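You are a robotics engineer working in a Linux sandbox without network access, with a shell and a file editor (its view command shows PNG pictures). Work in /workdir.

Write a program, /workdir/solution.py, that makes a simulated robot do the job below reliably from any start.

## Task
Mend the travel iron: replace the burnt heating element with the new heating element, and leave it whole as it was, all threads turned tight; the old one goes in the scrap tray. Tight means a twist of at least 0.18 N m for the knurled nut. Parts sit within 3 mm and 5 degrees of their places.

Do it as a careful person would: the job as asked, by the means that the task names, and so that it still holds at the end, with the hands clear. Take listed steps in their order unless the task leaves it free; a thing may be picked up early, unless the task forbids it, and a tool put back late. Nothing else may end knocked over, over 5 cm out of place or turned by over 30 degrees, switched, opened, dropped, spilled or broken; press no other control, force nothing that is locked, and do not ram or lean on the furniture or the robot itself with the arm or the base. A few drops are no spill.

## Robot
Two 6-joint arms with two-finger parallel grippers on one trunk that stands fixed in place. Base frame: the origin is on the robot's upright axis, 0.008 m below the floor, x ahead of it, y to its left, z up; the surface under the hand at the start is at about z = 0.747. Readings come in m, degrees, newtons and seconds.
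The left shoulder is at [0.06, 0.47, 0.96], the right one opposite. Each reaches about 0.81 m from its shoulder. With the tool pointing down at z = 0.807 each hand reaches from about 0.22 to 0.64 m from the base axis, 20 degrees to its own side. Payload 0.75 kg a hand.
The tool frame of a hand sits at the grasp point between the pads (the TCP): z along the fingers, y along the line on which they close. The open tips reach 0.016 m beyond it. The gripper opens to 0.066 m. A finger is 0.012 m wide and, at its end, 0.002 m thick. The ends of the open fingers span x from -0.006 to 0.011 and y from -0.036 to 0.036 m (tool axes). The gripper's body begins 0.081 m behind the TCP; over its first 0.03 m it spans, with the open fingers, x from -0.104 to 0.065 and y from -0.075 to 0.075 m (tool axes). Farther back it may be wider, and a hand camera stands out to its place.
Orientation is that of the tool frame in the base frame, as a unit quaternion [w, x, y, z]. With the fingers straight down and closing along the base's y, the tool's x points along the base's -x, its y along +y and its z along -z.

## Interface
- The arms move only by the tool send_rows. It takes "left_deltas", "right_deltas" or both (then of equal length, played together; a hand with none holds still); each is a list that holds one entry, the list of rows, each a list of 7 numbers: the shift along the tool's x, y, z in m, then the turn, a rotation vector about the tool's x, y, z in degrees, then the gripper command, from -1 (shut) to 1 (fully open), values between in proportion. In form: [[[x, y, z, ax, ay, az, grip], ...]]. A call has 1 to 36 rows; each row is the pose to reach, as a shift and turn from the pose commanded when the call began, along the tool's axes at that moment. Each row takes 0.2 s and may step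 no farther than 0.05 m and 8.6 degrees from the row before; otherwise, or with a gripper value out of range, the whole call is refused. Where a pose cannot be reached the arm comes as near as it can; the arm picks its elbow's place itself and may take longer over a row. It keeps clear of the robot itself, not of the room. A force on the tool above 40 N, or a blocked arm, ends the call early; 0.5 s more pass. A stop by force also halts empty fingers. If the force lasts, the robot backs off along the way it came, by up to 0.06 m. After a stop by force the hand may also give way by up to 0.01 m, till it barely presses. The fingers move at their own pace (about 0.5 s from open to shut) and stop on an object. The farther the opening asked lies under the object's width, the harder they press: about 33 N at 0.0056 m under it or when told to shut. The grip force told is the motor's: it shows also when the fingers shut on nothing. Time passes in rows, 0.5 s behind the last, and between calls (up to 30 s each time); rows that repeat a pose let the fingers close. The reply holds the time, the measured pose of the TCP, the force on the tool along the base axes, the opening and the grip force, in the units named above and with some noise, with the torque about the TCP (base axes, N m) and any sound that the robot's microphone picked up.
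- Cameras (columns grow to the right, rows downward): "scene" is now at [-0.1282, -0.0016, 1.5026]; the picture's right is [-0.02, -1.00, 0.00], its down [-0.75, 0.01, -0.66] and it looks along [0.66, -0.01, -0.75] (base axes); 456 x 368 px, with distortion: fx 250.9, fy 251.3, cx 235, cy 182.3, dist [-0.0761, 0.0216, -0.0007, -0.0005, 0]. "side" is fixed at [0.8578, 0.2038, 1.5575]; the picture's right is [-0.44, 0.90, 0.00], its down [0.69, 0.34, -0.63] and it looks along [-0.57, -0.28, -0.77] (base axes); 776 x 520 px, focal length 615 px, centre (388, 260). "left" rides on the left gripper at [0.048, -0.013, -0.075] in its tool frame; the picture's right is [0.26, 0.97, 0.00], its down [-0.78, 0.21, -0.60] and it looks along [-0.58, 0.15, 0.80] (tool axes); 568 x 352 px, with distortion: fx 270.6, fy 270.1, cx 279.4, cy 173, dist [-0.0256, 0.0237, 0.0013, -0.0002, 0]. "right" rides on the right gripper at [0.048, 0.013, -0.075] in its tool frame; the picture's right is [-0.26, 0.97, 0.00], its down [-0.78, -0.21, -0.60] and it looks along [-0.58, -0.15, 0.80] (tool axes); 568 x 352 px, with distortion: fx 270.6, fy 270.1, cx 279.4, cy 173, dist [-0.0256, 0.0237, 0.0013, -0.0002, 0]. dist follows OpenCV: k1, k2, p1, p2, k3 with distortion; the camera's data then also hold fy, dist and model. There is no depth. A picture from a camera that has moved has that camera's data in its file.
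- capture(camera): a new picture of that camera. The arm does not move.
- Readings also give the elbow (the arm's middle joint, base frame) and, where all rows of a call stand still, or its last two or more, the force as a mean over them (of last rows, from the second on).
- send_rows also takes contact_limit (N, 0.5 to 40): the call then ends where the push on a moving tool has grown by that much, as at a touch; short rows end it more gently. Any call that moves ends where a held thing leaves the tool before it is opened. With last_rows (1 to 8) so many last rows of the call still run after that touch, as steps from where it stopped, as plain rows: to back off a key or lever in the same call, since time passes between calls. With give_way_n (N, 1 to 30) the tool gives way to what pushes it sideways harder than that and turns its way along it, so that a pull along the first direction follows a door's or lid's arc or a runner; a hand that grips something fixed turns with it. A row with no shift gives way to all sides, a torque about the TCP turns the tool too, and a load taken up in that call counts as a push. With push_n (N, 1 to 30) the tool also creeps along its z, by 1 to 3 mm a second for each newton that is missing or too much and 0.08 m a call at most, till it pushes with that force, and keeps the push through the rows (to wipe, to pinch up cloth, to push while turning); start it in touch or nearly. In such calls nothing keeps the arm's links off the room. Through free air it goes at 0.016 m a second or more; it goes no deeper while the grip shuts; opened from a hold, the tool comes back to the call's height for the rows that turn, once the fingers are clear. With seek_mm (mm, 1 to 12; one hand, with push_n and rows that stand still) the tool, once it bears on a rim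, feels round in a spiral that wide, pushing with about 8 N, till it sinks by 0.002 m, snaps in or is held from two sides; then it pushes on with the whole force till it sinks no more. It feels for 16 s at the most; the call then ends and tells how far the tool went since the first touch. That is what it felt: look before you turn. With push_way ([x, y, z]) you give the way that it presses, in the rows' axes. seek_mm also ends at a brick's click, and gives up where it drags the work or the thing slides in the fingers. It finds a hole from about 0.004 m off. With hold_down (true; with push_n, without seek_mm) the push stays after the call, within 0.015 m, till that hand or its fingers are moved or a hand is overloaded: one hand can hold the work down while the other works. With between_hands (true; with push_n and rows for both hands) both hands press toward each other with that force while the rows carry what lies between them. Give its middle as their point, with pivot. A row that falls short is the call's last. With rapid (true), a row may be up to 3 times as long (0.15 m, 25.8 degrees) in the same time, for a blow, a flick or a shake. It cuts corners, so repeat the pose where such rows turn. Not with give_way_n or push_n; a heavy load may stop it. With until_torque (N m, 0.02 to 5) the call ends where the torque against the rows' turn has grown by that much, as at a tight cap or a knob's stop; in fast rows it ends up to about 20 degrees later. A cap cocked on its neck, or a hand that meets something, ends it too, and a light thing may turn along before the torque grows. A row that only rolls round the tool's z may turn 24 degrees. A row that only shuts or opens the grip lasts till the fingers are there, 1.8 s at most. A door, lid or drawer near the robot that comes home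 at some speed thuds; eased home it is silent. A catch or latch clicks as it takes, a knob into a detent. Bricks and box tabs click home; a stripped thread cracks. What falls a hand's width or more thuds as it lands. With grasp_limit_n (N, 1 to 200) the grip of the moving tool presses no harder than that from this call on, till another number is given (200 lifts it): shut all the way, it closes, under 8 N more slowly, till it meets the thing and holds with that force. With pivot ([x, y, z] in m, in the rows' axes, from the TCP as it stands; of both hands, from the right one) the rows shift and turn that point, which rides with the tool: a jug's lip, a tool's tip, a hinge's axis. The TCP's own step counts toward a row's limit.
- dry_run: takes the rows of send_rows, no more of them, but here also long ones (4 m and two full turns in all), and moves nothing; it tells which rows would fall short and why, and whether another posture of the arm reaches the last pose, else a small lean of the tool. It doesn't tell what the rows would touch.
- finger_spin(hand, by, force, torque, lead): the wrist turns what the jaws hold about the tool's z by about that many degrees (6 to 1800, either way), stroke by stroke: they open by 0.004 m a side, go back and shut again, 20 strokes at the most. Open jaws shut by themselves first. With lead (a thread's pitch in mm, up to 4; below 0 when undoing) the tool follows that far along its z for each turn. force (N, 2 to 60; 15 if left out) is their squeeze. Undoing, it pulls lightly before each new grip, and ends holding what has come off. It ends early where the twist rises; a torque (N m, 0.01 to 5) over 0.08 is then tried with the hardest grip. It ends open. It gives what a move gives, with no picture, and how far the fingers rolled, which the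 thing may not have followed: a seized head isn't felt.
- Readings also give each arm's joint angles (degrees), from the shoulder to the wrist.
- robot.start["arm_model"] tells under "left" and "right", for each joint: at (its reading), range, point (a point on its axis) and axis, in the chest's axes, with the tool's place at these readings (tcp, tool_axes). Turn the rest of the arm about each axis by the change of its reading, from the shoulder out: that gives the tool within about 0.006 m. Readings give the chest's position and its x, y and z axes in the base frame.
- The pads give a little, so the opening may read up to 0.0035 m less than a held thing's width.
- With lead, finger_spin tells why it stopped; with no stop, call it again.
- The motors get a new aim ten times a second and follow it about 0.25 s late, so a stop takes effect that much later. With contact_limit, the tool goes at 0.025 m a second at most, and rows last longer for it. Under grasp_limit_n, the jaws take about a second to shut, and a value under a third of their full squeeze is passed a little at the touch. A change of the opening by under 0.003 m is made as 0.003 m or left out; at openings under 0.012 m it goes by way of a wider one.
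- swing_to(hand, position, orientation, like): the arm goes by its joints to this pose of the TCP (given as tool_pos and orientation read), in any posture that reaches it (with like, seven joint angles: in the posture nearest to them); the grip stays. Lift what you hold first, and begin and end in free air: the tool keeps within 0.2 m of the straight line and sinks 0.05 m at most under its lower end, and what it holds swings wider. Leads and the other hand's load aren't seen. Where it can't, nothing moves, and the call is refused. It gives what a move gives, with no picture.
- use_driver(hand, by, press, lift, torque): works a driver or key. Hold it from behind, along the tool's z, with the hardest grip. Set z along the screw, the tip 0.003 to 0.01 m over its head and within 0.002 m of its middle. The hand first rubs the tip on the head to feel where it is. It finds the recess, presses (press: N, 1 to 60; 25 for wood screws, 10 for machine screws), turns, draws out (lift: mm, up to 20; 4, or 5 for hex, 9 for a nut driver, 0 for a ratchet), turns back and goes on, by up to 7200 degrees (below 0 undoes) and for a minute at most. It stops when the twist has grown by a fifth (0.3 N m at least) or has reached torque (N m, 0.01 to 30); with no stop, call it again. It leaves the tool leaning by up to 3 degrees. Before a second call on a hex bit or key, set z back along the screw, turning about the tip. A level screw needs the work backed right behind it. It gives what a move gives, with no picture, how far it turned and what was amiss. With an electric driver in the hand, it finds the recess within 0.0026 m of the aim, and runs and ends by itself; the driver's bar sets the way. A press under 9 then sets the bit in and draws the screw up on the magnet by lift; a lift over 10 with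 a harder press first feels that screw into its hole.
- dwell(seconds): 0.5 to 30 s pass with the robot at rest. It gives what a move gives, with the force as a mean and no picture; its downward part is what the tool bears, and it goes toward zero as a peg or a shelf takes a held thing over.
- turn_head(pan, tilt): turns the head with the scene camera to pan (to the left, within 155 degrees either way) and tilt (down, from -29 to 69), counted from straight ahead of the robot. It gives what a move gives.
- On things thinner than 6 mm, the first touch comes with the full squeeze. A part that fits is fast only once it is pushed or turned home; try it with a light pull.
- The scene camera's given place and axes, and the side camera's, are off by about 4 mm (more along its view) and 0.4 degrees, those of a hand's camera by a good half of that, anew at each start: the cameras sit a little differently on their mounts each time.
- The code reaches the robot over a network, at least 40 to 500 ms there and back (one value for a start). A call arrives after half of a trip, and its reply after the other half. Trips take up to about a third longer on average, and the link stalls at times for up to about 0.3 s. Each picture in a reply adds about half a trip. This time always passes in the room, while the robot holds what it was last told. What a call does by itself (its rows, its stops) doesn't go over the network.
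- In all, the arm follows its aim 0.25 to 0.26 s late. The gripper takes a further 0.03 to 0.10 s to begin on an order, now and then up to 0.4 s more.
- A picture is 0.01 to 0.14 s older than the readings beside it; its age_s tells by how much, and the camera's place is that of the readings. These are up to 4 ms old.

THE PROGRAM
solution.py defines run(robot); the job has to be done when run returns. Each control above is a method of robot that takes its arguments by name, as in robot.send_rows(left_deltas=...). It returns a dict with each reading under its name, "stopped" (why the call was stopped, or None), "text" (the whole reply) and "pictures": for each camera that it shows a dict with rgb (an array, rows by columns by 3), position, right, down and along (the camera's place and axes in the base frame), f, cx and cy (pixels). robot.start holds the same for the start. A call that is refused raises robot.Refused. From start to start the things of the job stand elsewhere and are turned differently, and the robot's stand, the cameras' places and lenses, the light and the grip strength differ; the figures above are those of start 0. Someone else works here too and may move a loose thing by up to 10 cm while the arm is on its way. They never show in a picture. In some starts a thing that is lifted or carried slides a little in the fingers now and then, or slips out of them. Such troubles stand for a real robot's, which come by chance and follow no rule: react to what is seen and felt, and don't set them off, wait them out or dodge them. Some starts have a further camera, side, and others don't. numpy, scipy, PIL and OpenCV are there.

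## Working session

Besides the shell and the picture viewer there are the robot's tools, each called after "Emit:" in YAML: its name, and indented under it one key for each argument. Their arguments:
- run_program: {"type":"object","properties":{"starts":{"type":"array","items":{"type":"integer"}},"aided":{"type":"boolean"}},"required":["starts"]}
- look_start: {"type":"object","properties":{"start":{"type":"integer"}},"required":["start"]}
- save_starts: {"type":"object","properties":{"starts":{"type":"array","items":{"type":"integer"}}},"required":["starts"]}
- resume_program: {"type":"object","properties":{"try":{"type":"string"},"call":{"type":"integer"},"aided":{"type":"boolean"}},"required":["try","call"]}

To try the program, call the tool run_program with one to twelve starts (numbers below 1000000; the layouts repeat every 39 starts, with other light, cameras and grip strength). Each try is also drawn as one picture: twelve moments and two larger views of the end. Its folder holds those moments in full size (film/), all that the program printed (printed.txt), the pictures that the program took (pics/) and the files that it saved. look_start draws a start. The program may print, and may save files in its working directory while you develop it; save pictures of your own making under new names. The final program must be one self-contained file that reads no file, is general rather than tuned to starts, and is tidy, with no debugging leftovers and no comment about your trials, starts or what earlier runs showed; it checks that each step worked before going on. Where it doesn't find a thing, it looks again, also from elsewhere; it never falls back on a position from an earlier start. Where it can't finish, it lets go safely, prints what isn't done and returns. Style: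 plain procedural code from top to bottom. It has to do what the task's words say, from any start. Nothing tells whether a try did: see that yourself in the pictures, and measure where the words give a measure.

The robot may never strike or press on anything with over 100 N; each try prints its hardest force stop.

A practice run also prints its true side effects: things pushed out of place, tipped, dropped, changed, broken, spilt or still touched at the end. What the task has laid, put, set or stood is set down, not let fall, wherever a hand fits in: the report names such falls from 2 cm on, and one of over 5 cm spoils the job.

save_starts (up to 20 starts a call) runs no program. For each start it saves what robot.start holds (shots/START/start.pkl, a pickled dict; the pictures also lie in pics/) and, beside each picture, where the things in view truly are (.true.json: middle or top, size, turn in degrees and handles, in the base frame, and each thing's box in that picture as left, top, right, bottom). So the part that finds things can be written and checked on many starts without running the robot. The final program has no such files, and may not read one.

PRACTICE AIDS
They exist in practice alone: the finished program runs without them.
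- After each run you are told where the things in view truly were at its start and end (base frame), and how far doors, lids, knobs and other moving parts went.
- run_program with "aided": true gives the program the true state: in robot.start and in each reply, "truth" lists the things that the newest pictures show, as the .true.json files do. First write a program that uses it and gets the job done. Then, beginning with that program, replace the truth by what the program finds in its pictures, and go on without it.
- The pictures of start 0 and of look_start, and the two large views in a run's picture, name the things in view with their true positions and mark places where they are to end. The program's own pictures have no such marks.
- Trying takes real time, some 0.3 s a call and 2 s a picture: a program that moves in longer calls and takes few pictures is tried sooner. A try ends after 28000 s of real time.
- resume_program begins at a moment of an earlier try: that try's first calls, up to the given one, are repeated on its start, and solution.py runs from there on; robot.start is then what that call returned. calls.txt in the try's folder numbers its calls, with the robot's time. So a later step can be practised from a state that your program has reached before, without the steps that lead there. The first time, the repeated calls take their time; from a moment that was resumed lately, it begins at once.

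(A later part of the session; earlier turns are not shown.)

View /tmp/z.png

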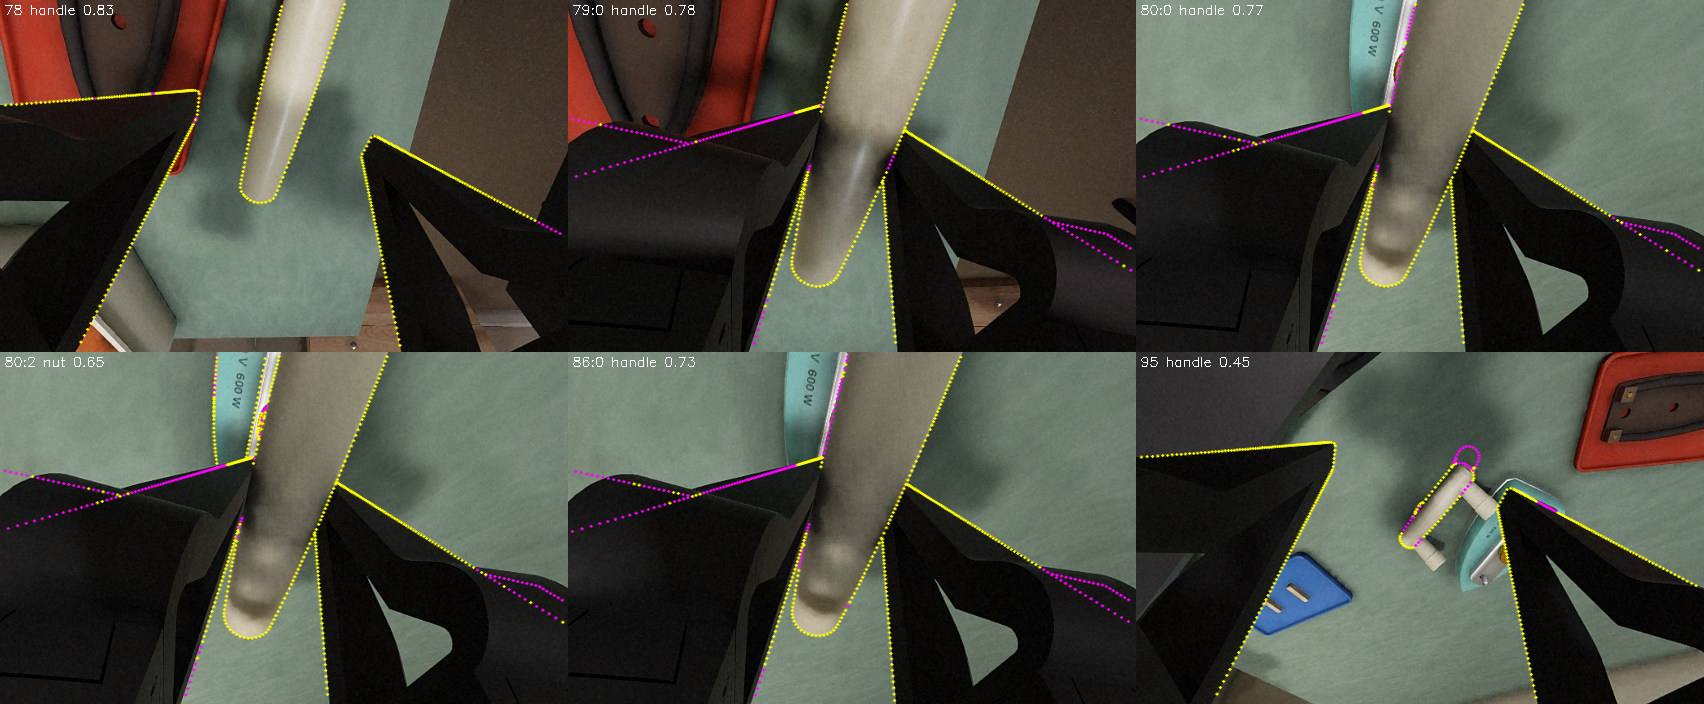

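```bash
cd /workdir; wc -l src/*.py dev/*.py; cat src/a_geometry.py src/b_mesh.py src/c_models.py
```

```text
   100 src/a_geometry.py
    62 src/b_mesh.py
    76 src/c_models.py
   155 src/d_vision.py
   160 src/e_arms.py
   143 src/f_seeing.py
   213 src/g_planning.py
   344 src/h_handling.py
   165 src/i_finding.py
    88 src/j_job.py
     8 dev/a_home.py
    21 dev/aided.py
    91 dev/base0.py
    18 dev/build.py
    27 dev/bundle.py
    28 dev/collect.py
    30 dev/colours.py
     8 dev/ed.py
    31 dev/fit1.py
    48 dev/lib.py
    22 dev/mkviews.py
    10 dev/mont.py
    17 dev/nutcol.py
    58 dev/offline.py
    15 dev/pack.py
    58 dev/shape.py
    19 dev/show.py
    12 dev/t_map.py
    17 dev/t_nut.py
    13 dev/t_nuth.py
     9 dev/t_pull.py
    20 dev/t_rec.py
    10 dev/t_spot.py
     9 dev/torq.py
    79 dev/trace.py
    17 dev/x_home.py
    19 dev/x_undo.py
  2220 total
"""Mend the travel iron: swap its burnt heating element for the new one.

The iron is a stack on the three pins of its sole plate: element, hood, knurled
nut, handle. The arms' readings are too rough for these fits, so every part is
located by laying the contours of a model over the hand cameras' pictures.

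Poses are 4 x 4 matrices in metres; angles are in degrees.
"""
from contextlib import suppress
from itertools import cycle, product
from types import SimpleNamespace as Record

import cv2
import numpy as np
from scipy.optimize import least_squares
from scipy.spatial import cKDTree
from scipy.spatial.transform import Rotation

UP = np.array([0.0, 0.0, 1.0])
HANDS = ("left", "right")


class Trouble(Exception):
    """A step could not be done."""


# ---------------------------------------------------------------- poses

def shift(x, y, z):
    pose = np.eye(4)
    pose[:3, 3] = x, y, z
    return pose


def turn(axis, angle):
    """A turn about the x, y or z axis."""
    i, j = {"x": (1, 2), "y": (2, 0), "z": (0, 1)}[axis]
    c, s = np.cos(np.radians(angle)), np.sin(np.radians(angle))
    pose = np.eye(4)
    pose[i, i], pose[i, j], pose[j, i], pose[j, j] = c, -s, s, c
    return pose


def to_pose(step):
    """The pose given by a shift and a rotation vector."""
    pose = shift(*step[:3])
    pose[:3, :3] = cv2.Rodrigues(np.radians(np.asarray(step[3:6], float)))[0]
    return pose


def to_step(pose):
    return np.r_[pose[:3, 3], Rotation.from_matrix(pose[:3, :3]).as_rotvec(degrees=True)]


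def inverse(pose):
    return np.linalg.inv(pose)


def scaled(size):
    return np.diag([size, size, size, 1.0])


def apply(pose, points):
    return np.asarray(points) @ pose[:3, :3].T + pose[:3, 3]


def length(vectors):
    return np.linalg.norm(vectors, axis=-1)


def wrap(angle):
    return (angle + 180) % 360 - 180


def bearing(vector):
    return np.degrees(np.arctan2(vector[1], vector[0]))


def yaw_of(pose):
    return bearing(pose[:2, 0])


def tilt_of(pose):
    return np.degrees(np.arccos(np.clip(pose[2, 2], -1, 1)))


def raised(pose, height):
    return shift(0, 0, height) @ pose


def gap(pose, goal):
    """Shift and turn from pose to goal, along the base axes."""
    return np.r_[goal[:3, 3] - pose[:3, 3], to_step(goal @ inverse(pose))[3:]]


def nudged(pose, step):
    """The pose after a shift, and a turn about its own origin, along the base axes."""
    return shift(*pose[:3, 3]) @ to_pose(step) @ shift(*-pose[:3, 3]) @ pose


# ---------------------------------------------------------------- models

def mesh(*solids):
    """Join solids, each (material, rings in mm[, rings that show as creases])."""
    points, faces, face_stuff, edges, sides, creased = [], [], [], [], [], []
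    for stuff, rings, *creases in solids:
        rings = np.array(rings, float) / 1000
        m, n = rings.shape[:2]
        index = sum(map(len, points)) + np.arange(m * n).reshape(m, n)
        onward, ahead = np.roll(index, -1, 1), np.roll(rings, -1, 1)
        points += [rings.reshape(-1, 3), rings[[0, -1]].mean(1)]
        hubs = np.repeat(index.max() + np.array([[1], [2]]), n, 1)
        for corners in ((index[:-1], onward[:-1], onward[1:]), (index[:-1], onward[1:], index[1:]),
                        (onward[0], index[0], hubs[0]), (index[-1], onward[-1], hubs[1])):
            faces.append(np.stack(corners, -1).reshape(-1, 3))
            face_stuff += [list(COLOURS).index(stuff)] * len(faces[-1])
        caps = np.cross(rings, ahead).sum(1, keepdims=True).repeat(n, 1)
        walls = np.cross(ahead[1:] - rings[:-1], rings[1:] - ahead[:-1])
        normals = np.concatenate([-caps[:1], walls, caps[-1:]])
        edges += [np.stack([index, onward], -1), np.stack([index[:-1], index[1:]], -1)]
        sides += [np.stack([normals[:-1], normals[1:]], 2), np.stack([walls, np.roll(walls, 1, 1)], 2)]
        creased += [np.repeat(np.isin(np.arange(m), creases), n), np.zeros((m - 1) * n, bool)]
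    return Record(points=np.vstack(points), faces=np.vstack(faces), stuff=np.array(face_stuff),
                  edges=np.vstack([e.reshape(-1, 2) for e in edges]), creased=np.concatenate(creased),
                  sides=np.vstack([s.reshape(-1, 2, 3) for s in sides]))


def lathe(x, y, profile, corners=20):
    """Rings about an upright axis, from (radius, z) pairs."""
    a = np.arange(corners) * 2 * np.pi / corners
    return np.array([np.c_[x + r * np.cos(a), y + r * np.sin(a), np.full(corners, z)] for r, z in profile])


def rounded_box(x0, x1, y0, y1, radius, z, corners=4):
    a = np.linspace(0, np.pi / 2, corners)
    hubs = [(x1 - radius, y1 - radius), (x0 + radius, y1 - radius),
            (x0 + radius, y0 + radius), (x1 - radius, y0 + radius)]
    return np.vstack([np.c_[x + radius * np.cos(a + i * np.pi / 2), y + radius * np.sin(a + i * np.pi / 2),
                            np.full(corners, z)] for i, (x, y) in enumerate(hubs)])


def flank(heel, nose, half, z, belly, power, waist, tip, corner):
    """The right half of a flat-iron outline, from the heel to the nose."""
    rear, front = np.linspace(heel + corner, belly, 4)[:-1], np.linspace(belly, nose, 14)
    rear_half = half * (1 - waist * ((belly - rear) / (belly - heel)) ** 2)
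    front_half = half - (half - tip) * ((front - belly) / (nose - belly)) ** power
    x = np.r_[heel, rear, front]
    return np.c_[x, -np.r_[rear_half[0] - corner, rear_half, front_half], np.full(len(x), z)]


def outline(*shape):
    side = flank(*shape)
    return np.vstack([side, side[::-1] * [1, -1, 1]])


def tube(path, radius):
    along = np.gradient(path, axis=0)
    across = np.cross(UP, along / length(along)[:, None])
    a = np.arange(10)[:, None] * np.pi / 5
    return [p + radius * (np.cos(a) * side + np.sin(a) * UP) for p, side in zip(path, across)]


# Tint of each material against the table (see tint): mean and spread. Things lie on the first three.
COLOURS = {
    "table": ((0, 0, 0), (0.35, 0.04, 0.06)),
    "red": ((-0.35, 1.1, -0.06), (0.3, 0.14, 0.18)),
    "blue": ((-0.2, -0.32, 0.52), (0.35, 0.09, 0.1)),
    "teal": ((0.15, -0.28, 0.04), (0.4, 0.09, 0.07)),
    "steel": ((0.3, 0.15, 0.07), (0.4, 0.05, 0.08)),
    "brass": ((-0.3, 0.4, -0.95), (0.4, 0.13, 0.3)),
    "cream": ((0.45, 0.16, -0.02), (0.33, 0.04, 0.08)),
    "copper": ((0.1, 0.55, -0.28), (0.5, 0.19, 0.17)),
    "cloth": ((-0.45, 0.78, -0.45), (0.4, 0.14, 0.18)),
    "soot": ((-0.8, 0.28, 0.1), (0.3, 0.12, 0.12)),
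    "black": ((-1.5, 0.14, 0.05), (0.4, 0.15, 0.15)),
    "hole": ((-0.6, 0.1, 0.1), (0.4, 0.4, 0.4)),
    "bore": ((-1.6, 0.35, -0.7), (0.4, 0.4, 0.6)),
}
TINTS, TINT_SPREADS = (np.array(column) for column in zip(*COLOURS.values()))
STUFF = Record(**{name: number for number, name in enumerate(COLOURS)})
TABLE_TINT = np.array([4.7, -0.11, -0.13])
REAR_PIN, FRONT_PIN = -43.4, 52.5


def iron_outline(heel, nose, half, z):
    return outline(heel, nose, half, z, heel + 0.228 * (nose - heel), 2.73, 0.129, 3.2, 6.3)


def holes(z, outer, middle):
    return [("hole", lathe(x, 0, [(r, z), (r, z + 0.05)], 14))
            for x, r in ((REAR_PIN, outer), (0, middle), (FRONT_PIN, outer))]


def element_model(metal, ceramic):
    plate = [outline(-57.8, 81.9, 29.5, z, -28.5, 2.57, 0.089, 3.5, 2.6) for z in (12.1, 15.6)]
    rim = tube(outline(-47.6, 72.2, 24.2, 19.4, -21.4, 2.4, 0.063, 5, 0)[1:-1], 4.1)
    blocks = [(ceramic, [rounded_box(-57.3, -46.6, y - 6.4, y + 6.4, 0.5, z, 2) for z in (15.6, 24.4)], 1)
              for y in (-19.1, 19.1)]
    contacts = [("brass", lathe(-51.9, y, [(2.1, 24.4), (2.1, 25.5)], 10)) for y in (-19.1, 19.1)]
    return mesh((metal, plate), (metal, rim), *blocks, *contacts, *holes(15.6, 4.6, 3.8))


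def finger_model(side):
    wedge = np.array([[(28.4, 7.3, -65.6), (28.4, 28.5, -65.6), (-28.1, 28.5, -65.6), (-28.1, 7.3, -65.6)],
                      [(9.4, 0.1, 16), (9.4, 2.1, 16), (-0.4, 2.1, 16), (-0.4, 0.1, 16)]])
    hub = lathe(-44, 0, [(20, 9), (20, 45)], 12)[..., [1, 2, 0]]
    return mesh(*[("black", (rings * [1, side, 1])[:, ::side]) for rings in (wedge, hub)])


# All parts share one frame, in which they sit assembled: origin under the stud, x to the nose, z up.
MODELS = {
    "sole": mesh(("steel", [iron_outline(-72.8, 106.8, 44.8, 0), iron_outline(-73, 107, 45, 10.5),
                            iron_outline(-71.5, 105.5, 43.5, 12)], 1),
                 ("steel", lathe(0, 0, [(3.05, 11), (3.05, 55.5), (2, 57)], 12), 2),
                 *[("steel", lathe(x, 0, [(4.1, 11), (4.1, 54.1), (2.3, 55.9)], 12), 2)
                   for x in (REAR_PIN, FRONT_PIN)]),
    "burnt element": element_model("soot", "soot"),
    "new element": element_model("copper", "cream"),
    "hood": mesh(("teal", [iron_outline(-71.5, 105.5, 43.5, 12.1), iron_outline(-70.6, 102.5, 41.6, 28.1),
                           iron_outline(-69.7, 96.1, 40.6, 30)]),
                 ("steel", [rounded_box(-60.6 + c, 69.8 - c, c - 16, 16 - c, 14.2 - c, z, 6)
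                            for c, z in ((0, 40.1), (0, 40.8), (0.9, 41.7))]),
                 ("black", [rounded_box(-67.2, -62.6, -19.7, 19.7, 1, z, 2) for z in (30, 45.7)]),
                 *holes(41.7, 4.7, 4.1)),
    "nut": mesh(("brass", lathe(0, 0, [(12.3, 42), (12.8, 42.5), (12.8, 54.5), (12.3, 55)], 28), 3),
                ("bore", lathe(0, 0, [(3.8, 55), (3.8, 55.05)], 14))),
    "handle": mesh(("cream", lathe(0, 94.1, [(7.8, -64), (11.1, -60.3), (12.1, -32), (12.5, 0), (12.1, 32),
                                             (11.1, 60.3), (7.8, 64)])[..., [2, 0, 1]] + [4.5, 0, 0]),
                   *[("cream", lathe(x, 0, [(11.4, 42.4), (11.4, 57), (10.3, 58), (10.3, 88)]))
                     for x in (REAR_PIN, FRONT_PIN)]),
}
MIDDLES = {name: (model.points.min(0) + model.points.max(0)) / 2 for name, model in MODELS.items()}
# The ways in which a part can lie on the table.
FACES = {name: [np.eye(4)] for name in MODELS}
FACES["handle"] += [turn("x", 91), turn("x", -91)]
FINGERS = {side: finger_model(side) for side in (1, -1)}
```

```bash
cd /workdir; cat src/d_vision.py src/e_arms.py
```

```text
# ---------------------------------------------------------------- pictures

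def make_view(picture):
    """A picture with its camera's pose (as read) and lens."""
    pose = shift(*picture["position"])
    axes = np.array([picture["right"], picture["down"], picture["along"]], float).T
    pose[:3, :3] = Rotation.from_matrix(axes).as_matrix()
    rgb = np.asarray(picture["rgb"], np.float32)
    lens = np.array([[picture["f"], 0, picture["cx"]], [0, picture.get("fy", picture["f"]), picture["cy"]], [0, 0, 1]])
    return Record(pose=pose, rgb=cv2.GaussianBlur(rgb, (0, 0), 0.6), lens=lens,
                  dist=np.array(picture.get("dist", np.zeros(5)), float))


def to_pixels(view, points):
    """Project points that are given in the camera's frame."""
    x, y = (points[..., i] / np.maximum(points[..., 2], 0.005) for i in (0, 1))
    k1, k2, p1, p2, k3 = view.dist
    rr = np.minimum(x * x + y * y, 3)
    gain = 1 + rr * (k1 + rr * (k2 + rr * k3))
    bent = np.stack([x * gain + 2 * p1 * x * y + p2 * (rr + 2 * x * x),
                     y * gain + p1 * (rr + 2 * y * y) + 2 * p2 * x * y], -1)
    return bent * view.lens.diagonal()[:2] + view.lens[:2, 2] - 0.5


def on_level(view, pixels, height):
    """Where the rays through these pixels meet a level plane."""
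    flat = cv2.undistortPoints(np.array(pixels, float).reshape(-1, 1, 2) + 0.5, view.lens, view.dist)[:, 0]
    rays = np.c_[flat, np.ones(len(flat))] @ view.pose[:3, :3].T
    return view.pose[:3, 3] + rays * ((height - view.pose[2, 3]) / np.minimum(rays[:, 2:], -1e-3))


def in_picture(view, pixels, margin=3):
    return ((pixels > margin) & (pixels < np.array(view.rgb.shape[1::-1]) - 1 - margin)).all(-1)


def tint(rgb):
    """Log brightness, redness and blueness: their differences don't depend on the light's colour."""
    r, g, b = np.moveaxis(np.log(rgb + 8), -1, 0)
    return np.stack([(r + g + b) / 3, r - g, b - g], -1)


def cast_rays(rays, bodies):
    """Depth and material along each ray (x/z, y/z). Bodies are (model, pose in the camera's frame)."""
    corners = np.vstack([apply(pose, model.points)[model.faces] for model, pose in bodies])
    stuff = np.concatenate([model.stuff for model, _ in bodies])
    flat = corners[..., :2] / np.maximum(corners[..., 2:], 0.003)
    a, b = flat[:, 1] - flat[:, 0], flat[:, 2] - flat[:, 0]
    area = a[:, 0] * b[:, 1] - a[:, 1] * b[:, 0]
    front = np.flatnonzero((area < -1e-12) & (corners[..., 2] > 0.003).all(1))
    low, high = flat[front].min(1).astype(np.float32).T, flat[front].max(1).astype(np.float32).T
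    x, y = rays.astype(np.float32).T[..., None]
    ray, face = np.nonzero((x >= low[0]) & (x <= high[0]) & (y >= low[1]) & (y <= high[1]))
    face = front[face]
    d = rays[ray] - flat[face, 0]
    u = (d[:, 0] * b[face, 1] - d[:, 1] * b[face, 0]) / area[face]
    v = (a[face, 0] * d[:, 1] - a[face, 1] * d[:, 0]) / area[face]
    shares = np.c_[1 - u - v, u, v]
    nearness = (shares / corners[face, :, 2]).sum(1)
    order = np.argsort(nearness)
    order = order[shares[order].min(1) >= 0]
    depth, seen = np.full(len(rays), 9.0), np.zeros(len(rays), int)
    depth[ray[order]], seen[ray[order]] = 1 / nearness[order], stuff[face[order]]
    return depth, seen


def contours(view, bodies):
    """Sample the visible contours of the bodies."""
    clouds = [apply(pose, model.points) for model, pose in bodies]
    starts = np.cumsum([0] + [len(c) for c in clouds])
    points, ends = np.vstack(clouds), []
    for (model, pose), start in zip(bodies, starts):
        sight = inverse(pose)[:3, 3] - model.points[model.edges].mean(1)
        facing = np.einsum("esk,ek->es", model.sides, sight) > 0
        ends.append(model.edges[(facing.sum(1) == 1) | (model.creased & facing.any(1))] + start)
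    ends = np.vstack(ends)
    ends = ends[(points[ends, 2] > 0.01).all(1)]
    span = length(np.diff(to_pixels(view, points[ends]), axis=1)[:, 0]).clip(1e-6, 600) / 5
    counts = np.ceil(span).astype(int)
    edge = np.repeat(np.arange(len(ends)), counts)
    share = ((np.arange(len(edge)) - (np.cumsum(counts) - counts)[edge] + 0.5) / counts[edge])[:, None]
    a, b = points[ends[edge, 0]], points[ends[edge, 1]]
    spot = a + share * (b - a)
    keep = np.flatnonzero(in_picture(view, to_pixels(view, spot)) & (span[edge] > 0.05))
    spot, onward = spot[keep], (spot + 0.01 * (b - a))[keep]
    pixel = to_pixels(view, spot)
    normal = (to_pixels(view, onward) - pixel)[:, ::-1] * [1, -1]
    normal /= length(normal)[:, None] + 1e-12
    rays = spot[:, :2] / spot[:, 2:]
    depth, seen = cast_rays(np.vstack([rays - 0.001 * normal, rays + 0.001 * normal]), bodies)
    shown = depth.reshape(2, -1).max(0) > spot[:, 2] - 0.0006
    keep = keep[shown]
    return Record(ends=ends[edge[keep]], share=share[keep], weight=(span / counts)[edge[keep]], pixel=pixel[shown],
                  normal=normal[shown], stuff=seen.reshape(2, -1).T[shown],
                  body=np.searchsorted(starts, ends[edge[keep], 0], "right") - 1)


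def find_edges(view, samples, reach):
    """Offsets of the picture's edges across each sample, and how well each fits the two materials."""
    steps = np.arange(-reach - 3, reach + 4)
    tangent = samples.normal[:, ::-1] * [1, -1]
    line = samples.pixel[:, None] + steps[:, None] * samples.normal[:, None]
    profile = np.mean([cv2.remap(view.rgb, (line + side * tangent[:, None]).astype(np.float32), None,
                                 cv2.INTER_LINEAR, borderMode=cv2.BORDER_REPLICATE) for side in (-1.2, 0, 1.2)], 0)
    change = profile[:, 2:] - profile[:, :-2]
    slope = length(change - 0.6 * change.mean(-1, keepdims=True))
    before, here, after = slope[:, 1:-3], slope[:, 2:-2], slope[:, 3:-1]
    peak = (here > before) & (here >= after)
    offset = steps[3:-3] + np.where(peak, 0.5 * (before - after) / np.minimum(before - 2 * here + after, -1e-6), 0)
    tints = tint(profile)
    ground = length((tints[:, :, None] - TABLE_TINT - TINTS[:3])[..., 1:]).argmin(-1)
    glare = (tints[..., 0] > 5) & (tints[..., 2] > -0.6)
    sides = samples.stuff.T[..., None]
    stuff = np.where(glare & (sides == STUFF.brass), STUFF.cream, np.where(sides == STUFF.table, ground, sides))
    near, far = stuff[0, :, 1:-5], stuff[1, :, 5:-1]
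    expected, variance = TINTS[far] - TINTS[near], TINT_SPREADS[far] ** 2 + TINT_SPREADS[near] ** 2
    distinct = np.sqrt((expected ** 2 / variance).sum(-1))
    agreement = ((tints[:, 5:-1] - tints[:, 1:-5]) * expected / variance).sum(-1) / (distinct + 1e-6)
    likeness = 1 / (1 + np.exp(np.clip(-4 * np.minimum(distinct, 1.5) * (agreement - 0.15 * distinct), -30, 30)))
    contrast = here / (0.035 * profile[:, 3:-3].mean(-1) + 2.5)
    return offset, peak * likeness * contrast ** 2 / (1 + contrast ** 2)


def sample_pixels(view, bodies, samples):
    points = np.vstack([apply(pose, model.points) for model, pose in bodies])
    a, b = points[samples.ends[:, 0]], points[samples.ends[:, 1]]
    return to_pixels(view, a + samples.share * (b - a))


def align(views, arrange):
    """Fit six unknowns, counted in their own standard deviations, to the edges in the views.

    arrange gives the bodies for any values of them. Gives the values and, for
    each view, the contour samples with how well each one lies on an edge.
    """
    x = np.zeros(6)
    for blur in (10, 6, 4, 2, 1.5, 1):
        bodies, varied = arrange(x), [arrange(x + nudge) for nudge in 0.01 * np.eye(6)]
        found = [contours(view, bodies) for view in views]
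        for view, s in zip(views, found):
            s.offset, s.fit = find_edges(view, s, int(3 * blur + 2)) if len(s.pixel) else np.zeros((2, 0, 1))
            s.slope = np.stack([((sample_pixels(view, v, s) - s.pixel) * s.normal).sum(1) * 100 for v in varied], 1)
        step = np.zeros(6)
        for width in np.linspace(blur, 0.7 * blur, 6):
            information, pull = np.eye(6), -x
            for s in found:
                near = s.fit * np.exp(-0.5 * ((s.offset - (s.slope @ step)[:, None]) / width) ** 2)
                s.support = near.sum(1) / (near.sum(1) + 0.15)
                trust = s.weight * s.support / (1 + width ** 2)
                information += s.slope.T @ (s.slope * trust[:, None])
                pull = pull + s.slope.T @ (trust * (near * s.offset).sum(1) / (near.sum(1) + 1e-9))
            step = np.linalg.solve(information, pull)
        x = x + step
    return x, found


# ---------------------------------------------------------------- arms

SHOULDER = np.array([0.06, -0.47, 0.96])
UPPER_ARM, ELBOW_SET, FOREARM, WRIST = 0.30585, 11.227, 0.3, 0.1997
MIRROR = {"left": np.diag([1.0, -1, 1, 1]), "right": np.eye(4)}
STIFFNESS = np.array([0.75, 4.6, 4.0, 1.3, 2.5, 0.18])  # N m per degree
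WIDEST = 0.066


def tool_at(hand, joints):
    """Forward kinematics."""
    pose = (shift(*SHOULDER) @ turn("z", joints[0]) @ turn("y", joints[1] + ELBOW_SET) @ shift(0, 0, UPPER_ARM)
            @ turn("y", joints[2] - ELBOW_SET) @ shift(0, 0, FOREARM)
            @ turn("z", joints[3]) @ turn("y", joints[4]) @ turn("z", joints[5]) @ shift(0, 0, WRIST))
    return MIRROR[hand] @ pose @ MIRROR[hand]


def joints_for(hand, pose):
    """Inverse kinematics, elbow up. Out of reach, the arm is stretched."""
    pose = MIRROR[hand] @ pose @ MIRROR[hand]
    wrist = pose[:3, 3] - WRIST * pose[:3, 2] - SHOULDER
    span = min(length(wrist), 0.6005)
    slope = bearing([wrist[2], length(wrist[:2])])
    upper, fore = (np.degrees(np.arccos(np.clip((a * a + span * span - b * b) / (2 * a * span), -1, 1)))
                   for a, b in ((UPPER_ARM, FOREARM), (FOREARM, UPPER_ARM)))
    rest = turn("y", -slope - fore) @ turn("z", -bearing(wrist)) @ pose
    return np.array([bearing(wrist), slope - upper - ELBOW_SET, upper + fore + ELBOW_SET,
                     bearing(rest[:2, 2]), tilt_of(rest), bearing(rest[2, :2] * [-1, 1])])


def spin_of(arm, pose):
    """How far the last joint is rolled from its middle at this pose, clockwise as seen along the tool."""
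    return joints_for(arm.hand, pose)[5] * MIRROR[arm.hand][1, 1]


def note(arm, reply):
    """Keep the arm's readings from a reply."""
    pose = shift(*reply[arm.hand + "_tool_pos"])
    pose[:3, :3] = Rotation.from_quat(np.roll(reply[arm.hand + "_orientation"], -1)).as_matrix()
    arm.joints = joints_for(arm.hand, pose)
    arm.opening = reply[arm.hand + "_opening"]
    arm.force, arm.moment = np.array(reply[arm.hand + "_force"]), np.array(reply[arm.hand + "_moment"])
    arm.heard = reply.get("heard") or ""


def where(arm):
    return tool_at(arm.hand, arm.joints + arm.offsets)


def meant(arm):
    """Where the tool was last sent."""
    return tool_at(arm.hand, arm.goal + arm.offsets)


def droop(joints):
    """How far each joint sags under its aim, and how far friction makes it trail."""
    reach = np.sin(np.radians([joints[1] + ELBOW_SET, joints[1] + joints[2]])) @ [UPPER_ARM, FOREARM]
    return np.array([0, 2.3 * reach, 0.45, 0, 0, 0]), np.array([0.08, 1.6 * reach, 0.3, 0.2, 0.2, 0.2])


def renew_aim(arm):
    """In free air, tell the arm its aim outright: rows only add to the last one, so their errors add up."""
    pose = tool_at(arm.hand, arm.aim)
    with suppress(arm.robot.Refused):
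        note(arm, arm.robot.swing_to(
            hand=arm.hand, position=pose[:3, 3].tolist(), like=np.insert(arm.aim, 2, 0).tolist(),
            orientation=np.roll(Rotation.from_matrix(pose[:3, :3]).as_quat(), 1).tolist()))
        arm.jolted = False


def halt_here(arm):
    arm.aim, arm.goal, arm.push, arm.jolted = arm.joints - droop(arm.joints)[0], arm.joints, 0, True


def send(arm, steps, **options):
    """Send rows with the present grip. Tells why the call was stopped, if it was."""
    rows = [[*map(float, step), float(np.clip(2 * arm.grip / WIDEST - 1, -1, 1))] for step in steps]
    reply = arm.robot.send_rows(**{arm.hand + "_deltas": [rows]}, **options)
    note(arm, reply)
    if reply["stopped"]:
        halt_here(arm)
    return reply["stopped"]


def play(arm, aims):
    for first in range(0, len(aims), 28):
        origin, batch = inverse(tool_at(arm.hand, arm.aim)), aims[first:first + 28]
        arm.aim = batch[-1]
        stopped = send(arm, [to_step(origin @ tool_at(arm.hand, aim)) for aim in batch])
        if stopped:
            raise Trouble(stopped)


def between(hand, start, end, shares):
    """Poses on a straight line, along which the wrist turns as its joints allow."""
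    a, b = joints_for(hand, start), joints_for(hand, end)
    poses = [tool_at(hand, a + share * (b - a)) for share in shares]
    for pose, share in zip(poses, shares):
        pose[:3, 3] = start[:3, 3] + share * (end[:3, 3] - start[:3, 3])
    return poses


def glide(arm, *poses, pace=0.025, push=0):
    """Move straight through the poses, leading the joints by their sag and friction.

    The last pose is leant on with push newtons, downward.
    """
    path, start = [], meant(arm)
    for end in poses:
        change = joints_for(arm.hand, end) - joints_for(arm.hand, start)
        turning = np.abs(change[[0, 3, 5]]).sum() + abs(change[[1, 2, 4]].sum())
        count = int(max(length(gap(start, end)[:3]) / pace, turning / 4.5, abs(push - arm.push) / 4)) + 1
        even = np.arange(1, count + 1) / count
        path += between(arm.hand, start, end, even * even * (3 - 2 * even))
        start = end
    aims = []
    for pose, force in zip(path, np.linspace(arm.push, push, len(path) + 1)[1:]):
        joints = joints_for(arm.hand, pose) - arm.offsets
        sag, trail = droop(joints)
        arm.goal, arm.slack = joints, np.clip(arm.slack + 6 * (joints - arm.goal), -trail, trail)
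        heights = np.array([tool_at(arm.hand, joints + nudge)[2, 3] for nudge in np.eye(7, 6)])
        aims.append(joints - sag + arm.slack - force * np.degrees(heights[:6] - heights[6]) / STIFFNESS)
    arm.push = push
    play(arm, aims + aims[-1:])


def check_arrival(arm, pose, within):
    """Where the arm falls short of a pose, that pose is not planned for again."""
    if length(gap(where(arm), pose)[:3]) > within:
        arm.barred.append(joints_for(arm.hand, pose))
        halt_here(arm)
        raise Trouble(f"the {arm.hand} arm can't get to {pose[:3, 3].round(2)}")


def home_in(arm, pose, within):
    """Come down to the pose again and again till the readings agree. Gives the trim that this took."""
    trim = np.zeros(6)
    for attempt in range(12):
        glide(arm, raised(nudged(pose, trim), 0.012), nudged(pose, trim), pace=0.005)
        check_arrival(arm, nudged(pose, trim), 0.015)
        miss = gap(where(arm), pose)
        if length(miss[:2]) < within and abs(miss[2]) < 0.002:
            break
        trim += miss / (1.3 + 0.6 * attempt)
    return trim


def roll(arm, angle, pace=23, **options):
    """Turn the last joint alone, clockwise as seen along the tool. Tells whether that was stopped."""
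    count = int(abs(angle) / pace) + 1
    change = np.eye(6)[5] * angle * MIRROR[arm.hand][1, 1]
    arm.aim, arm.goal = arm.aim + change, arm.goal + change
    return send(arm, [[0, 0, 0, 0, 0, angle * (i + 1) / count] for i in range(count)], **options)


def set_grip(arm, opening, **options):
    arm.grip = opening
    send(arm, np.zeros((2, 6)), **options)
```

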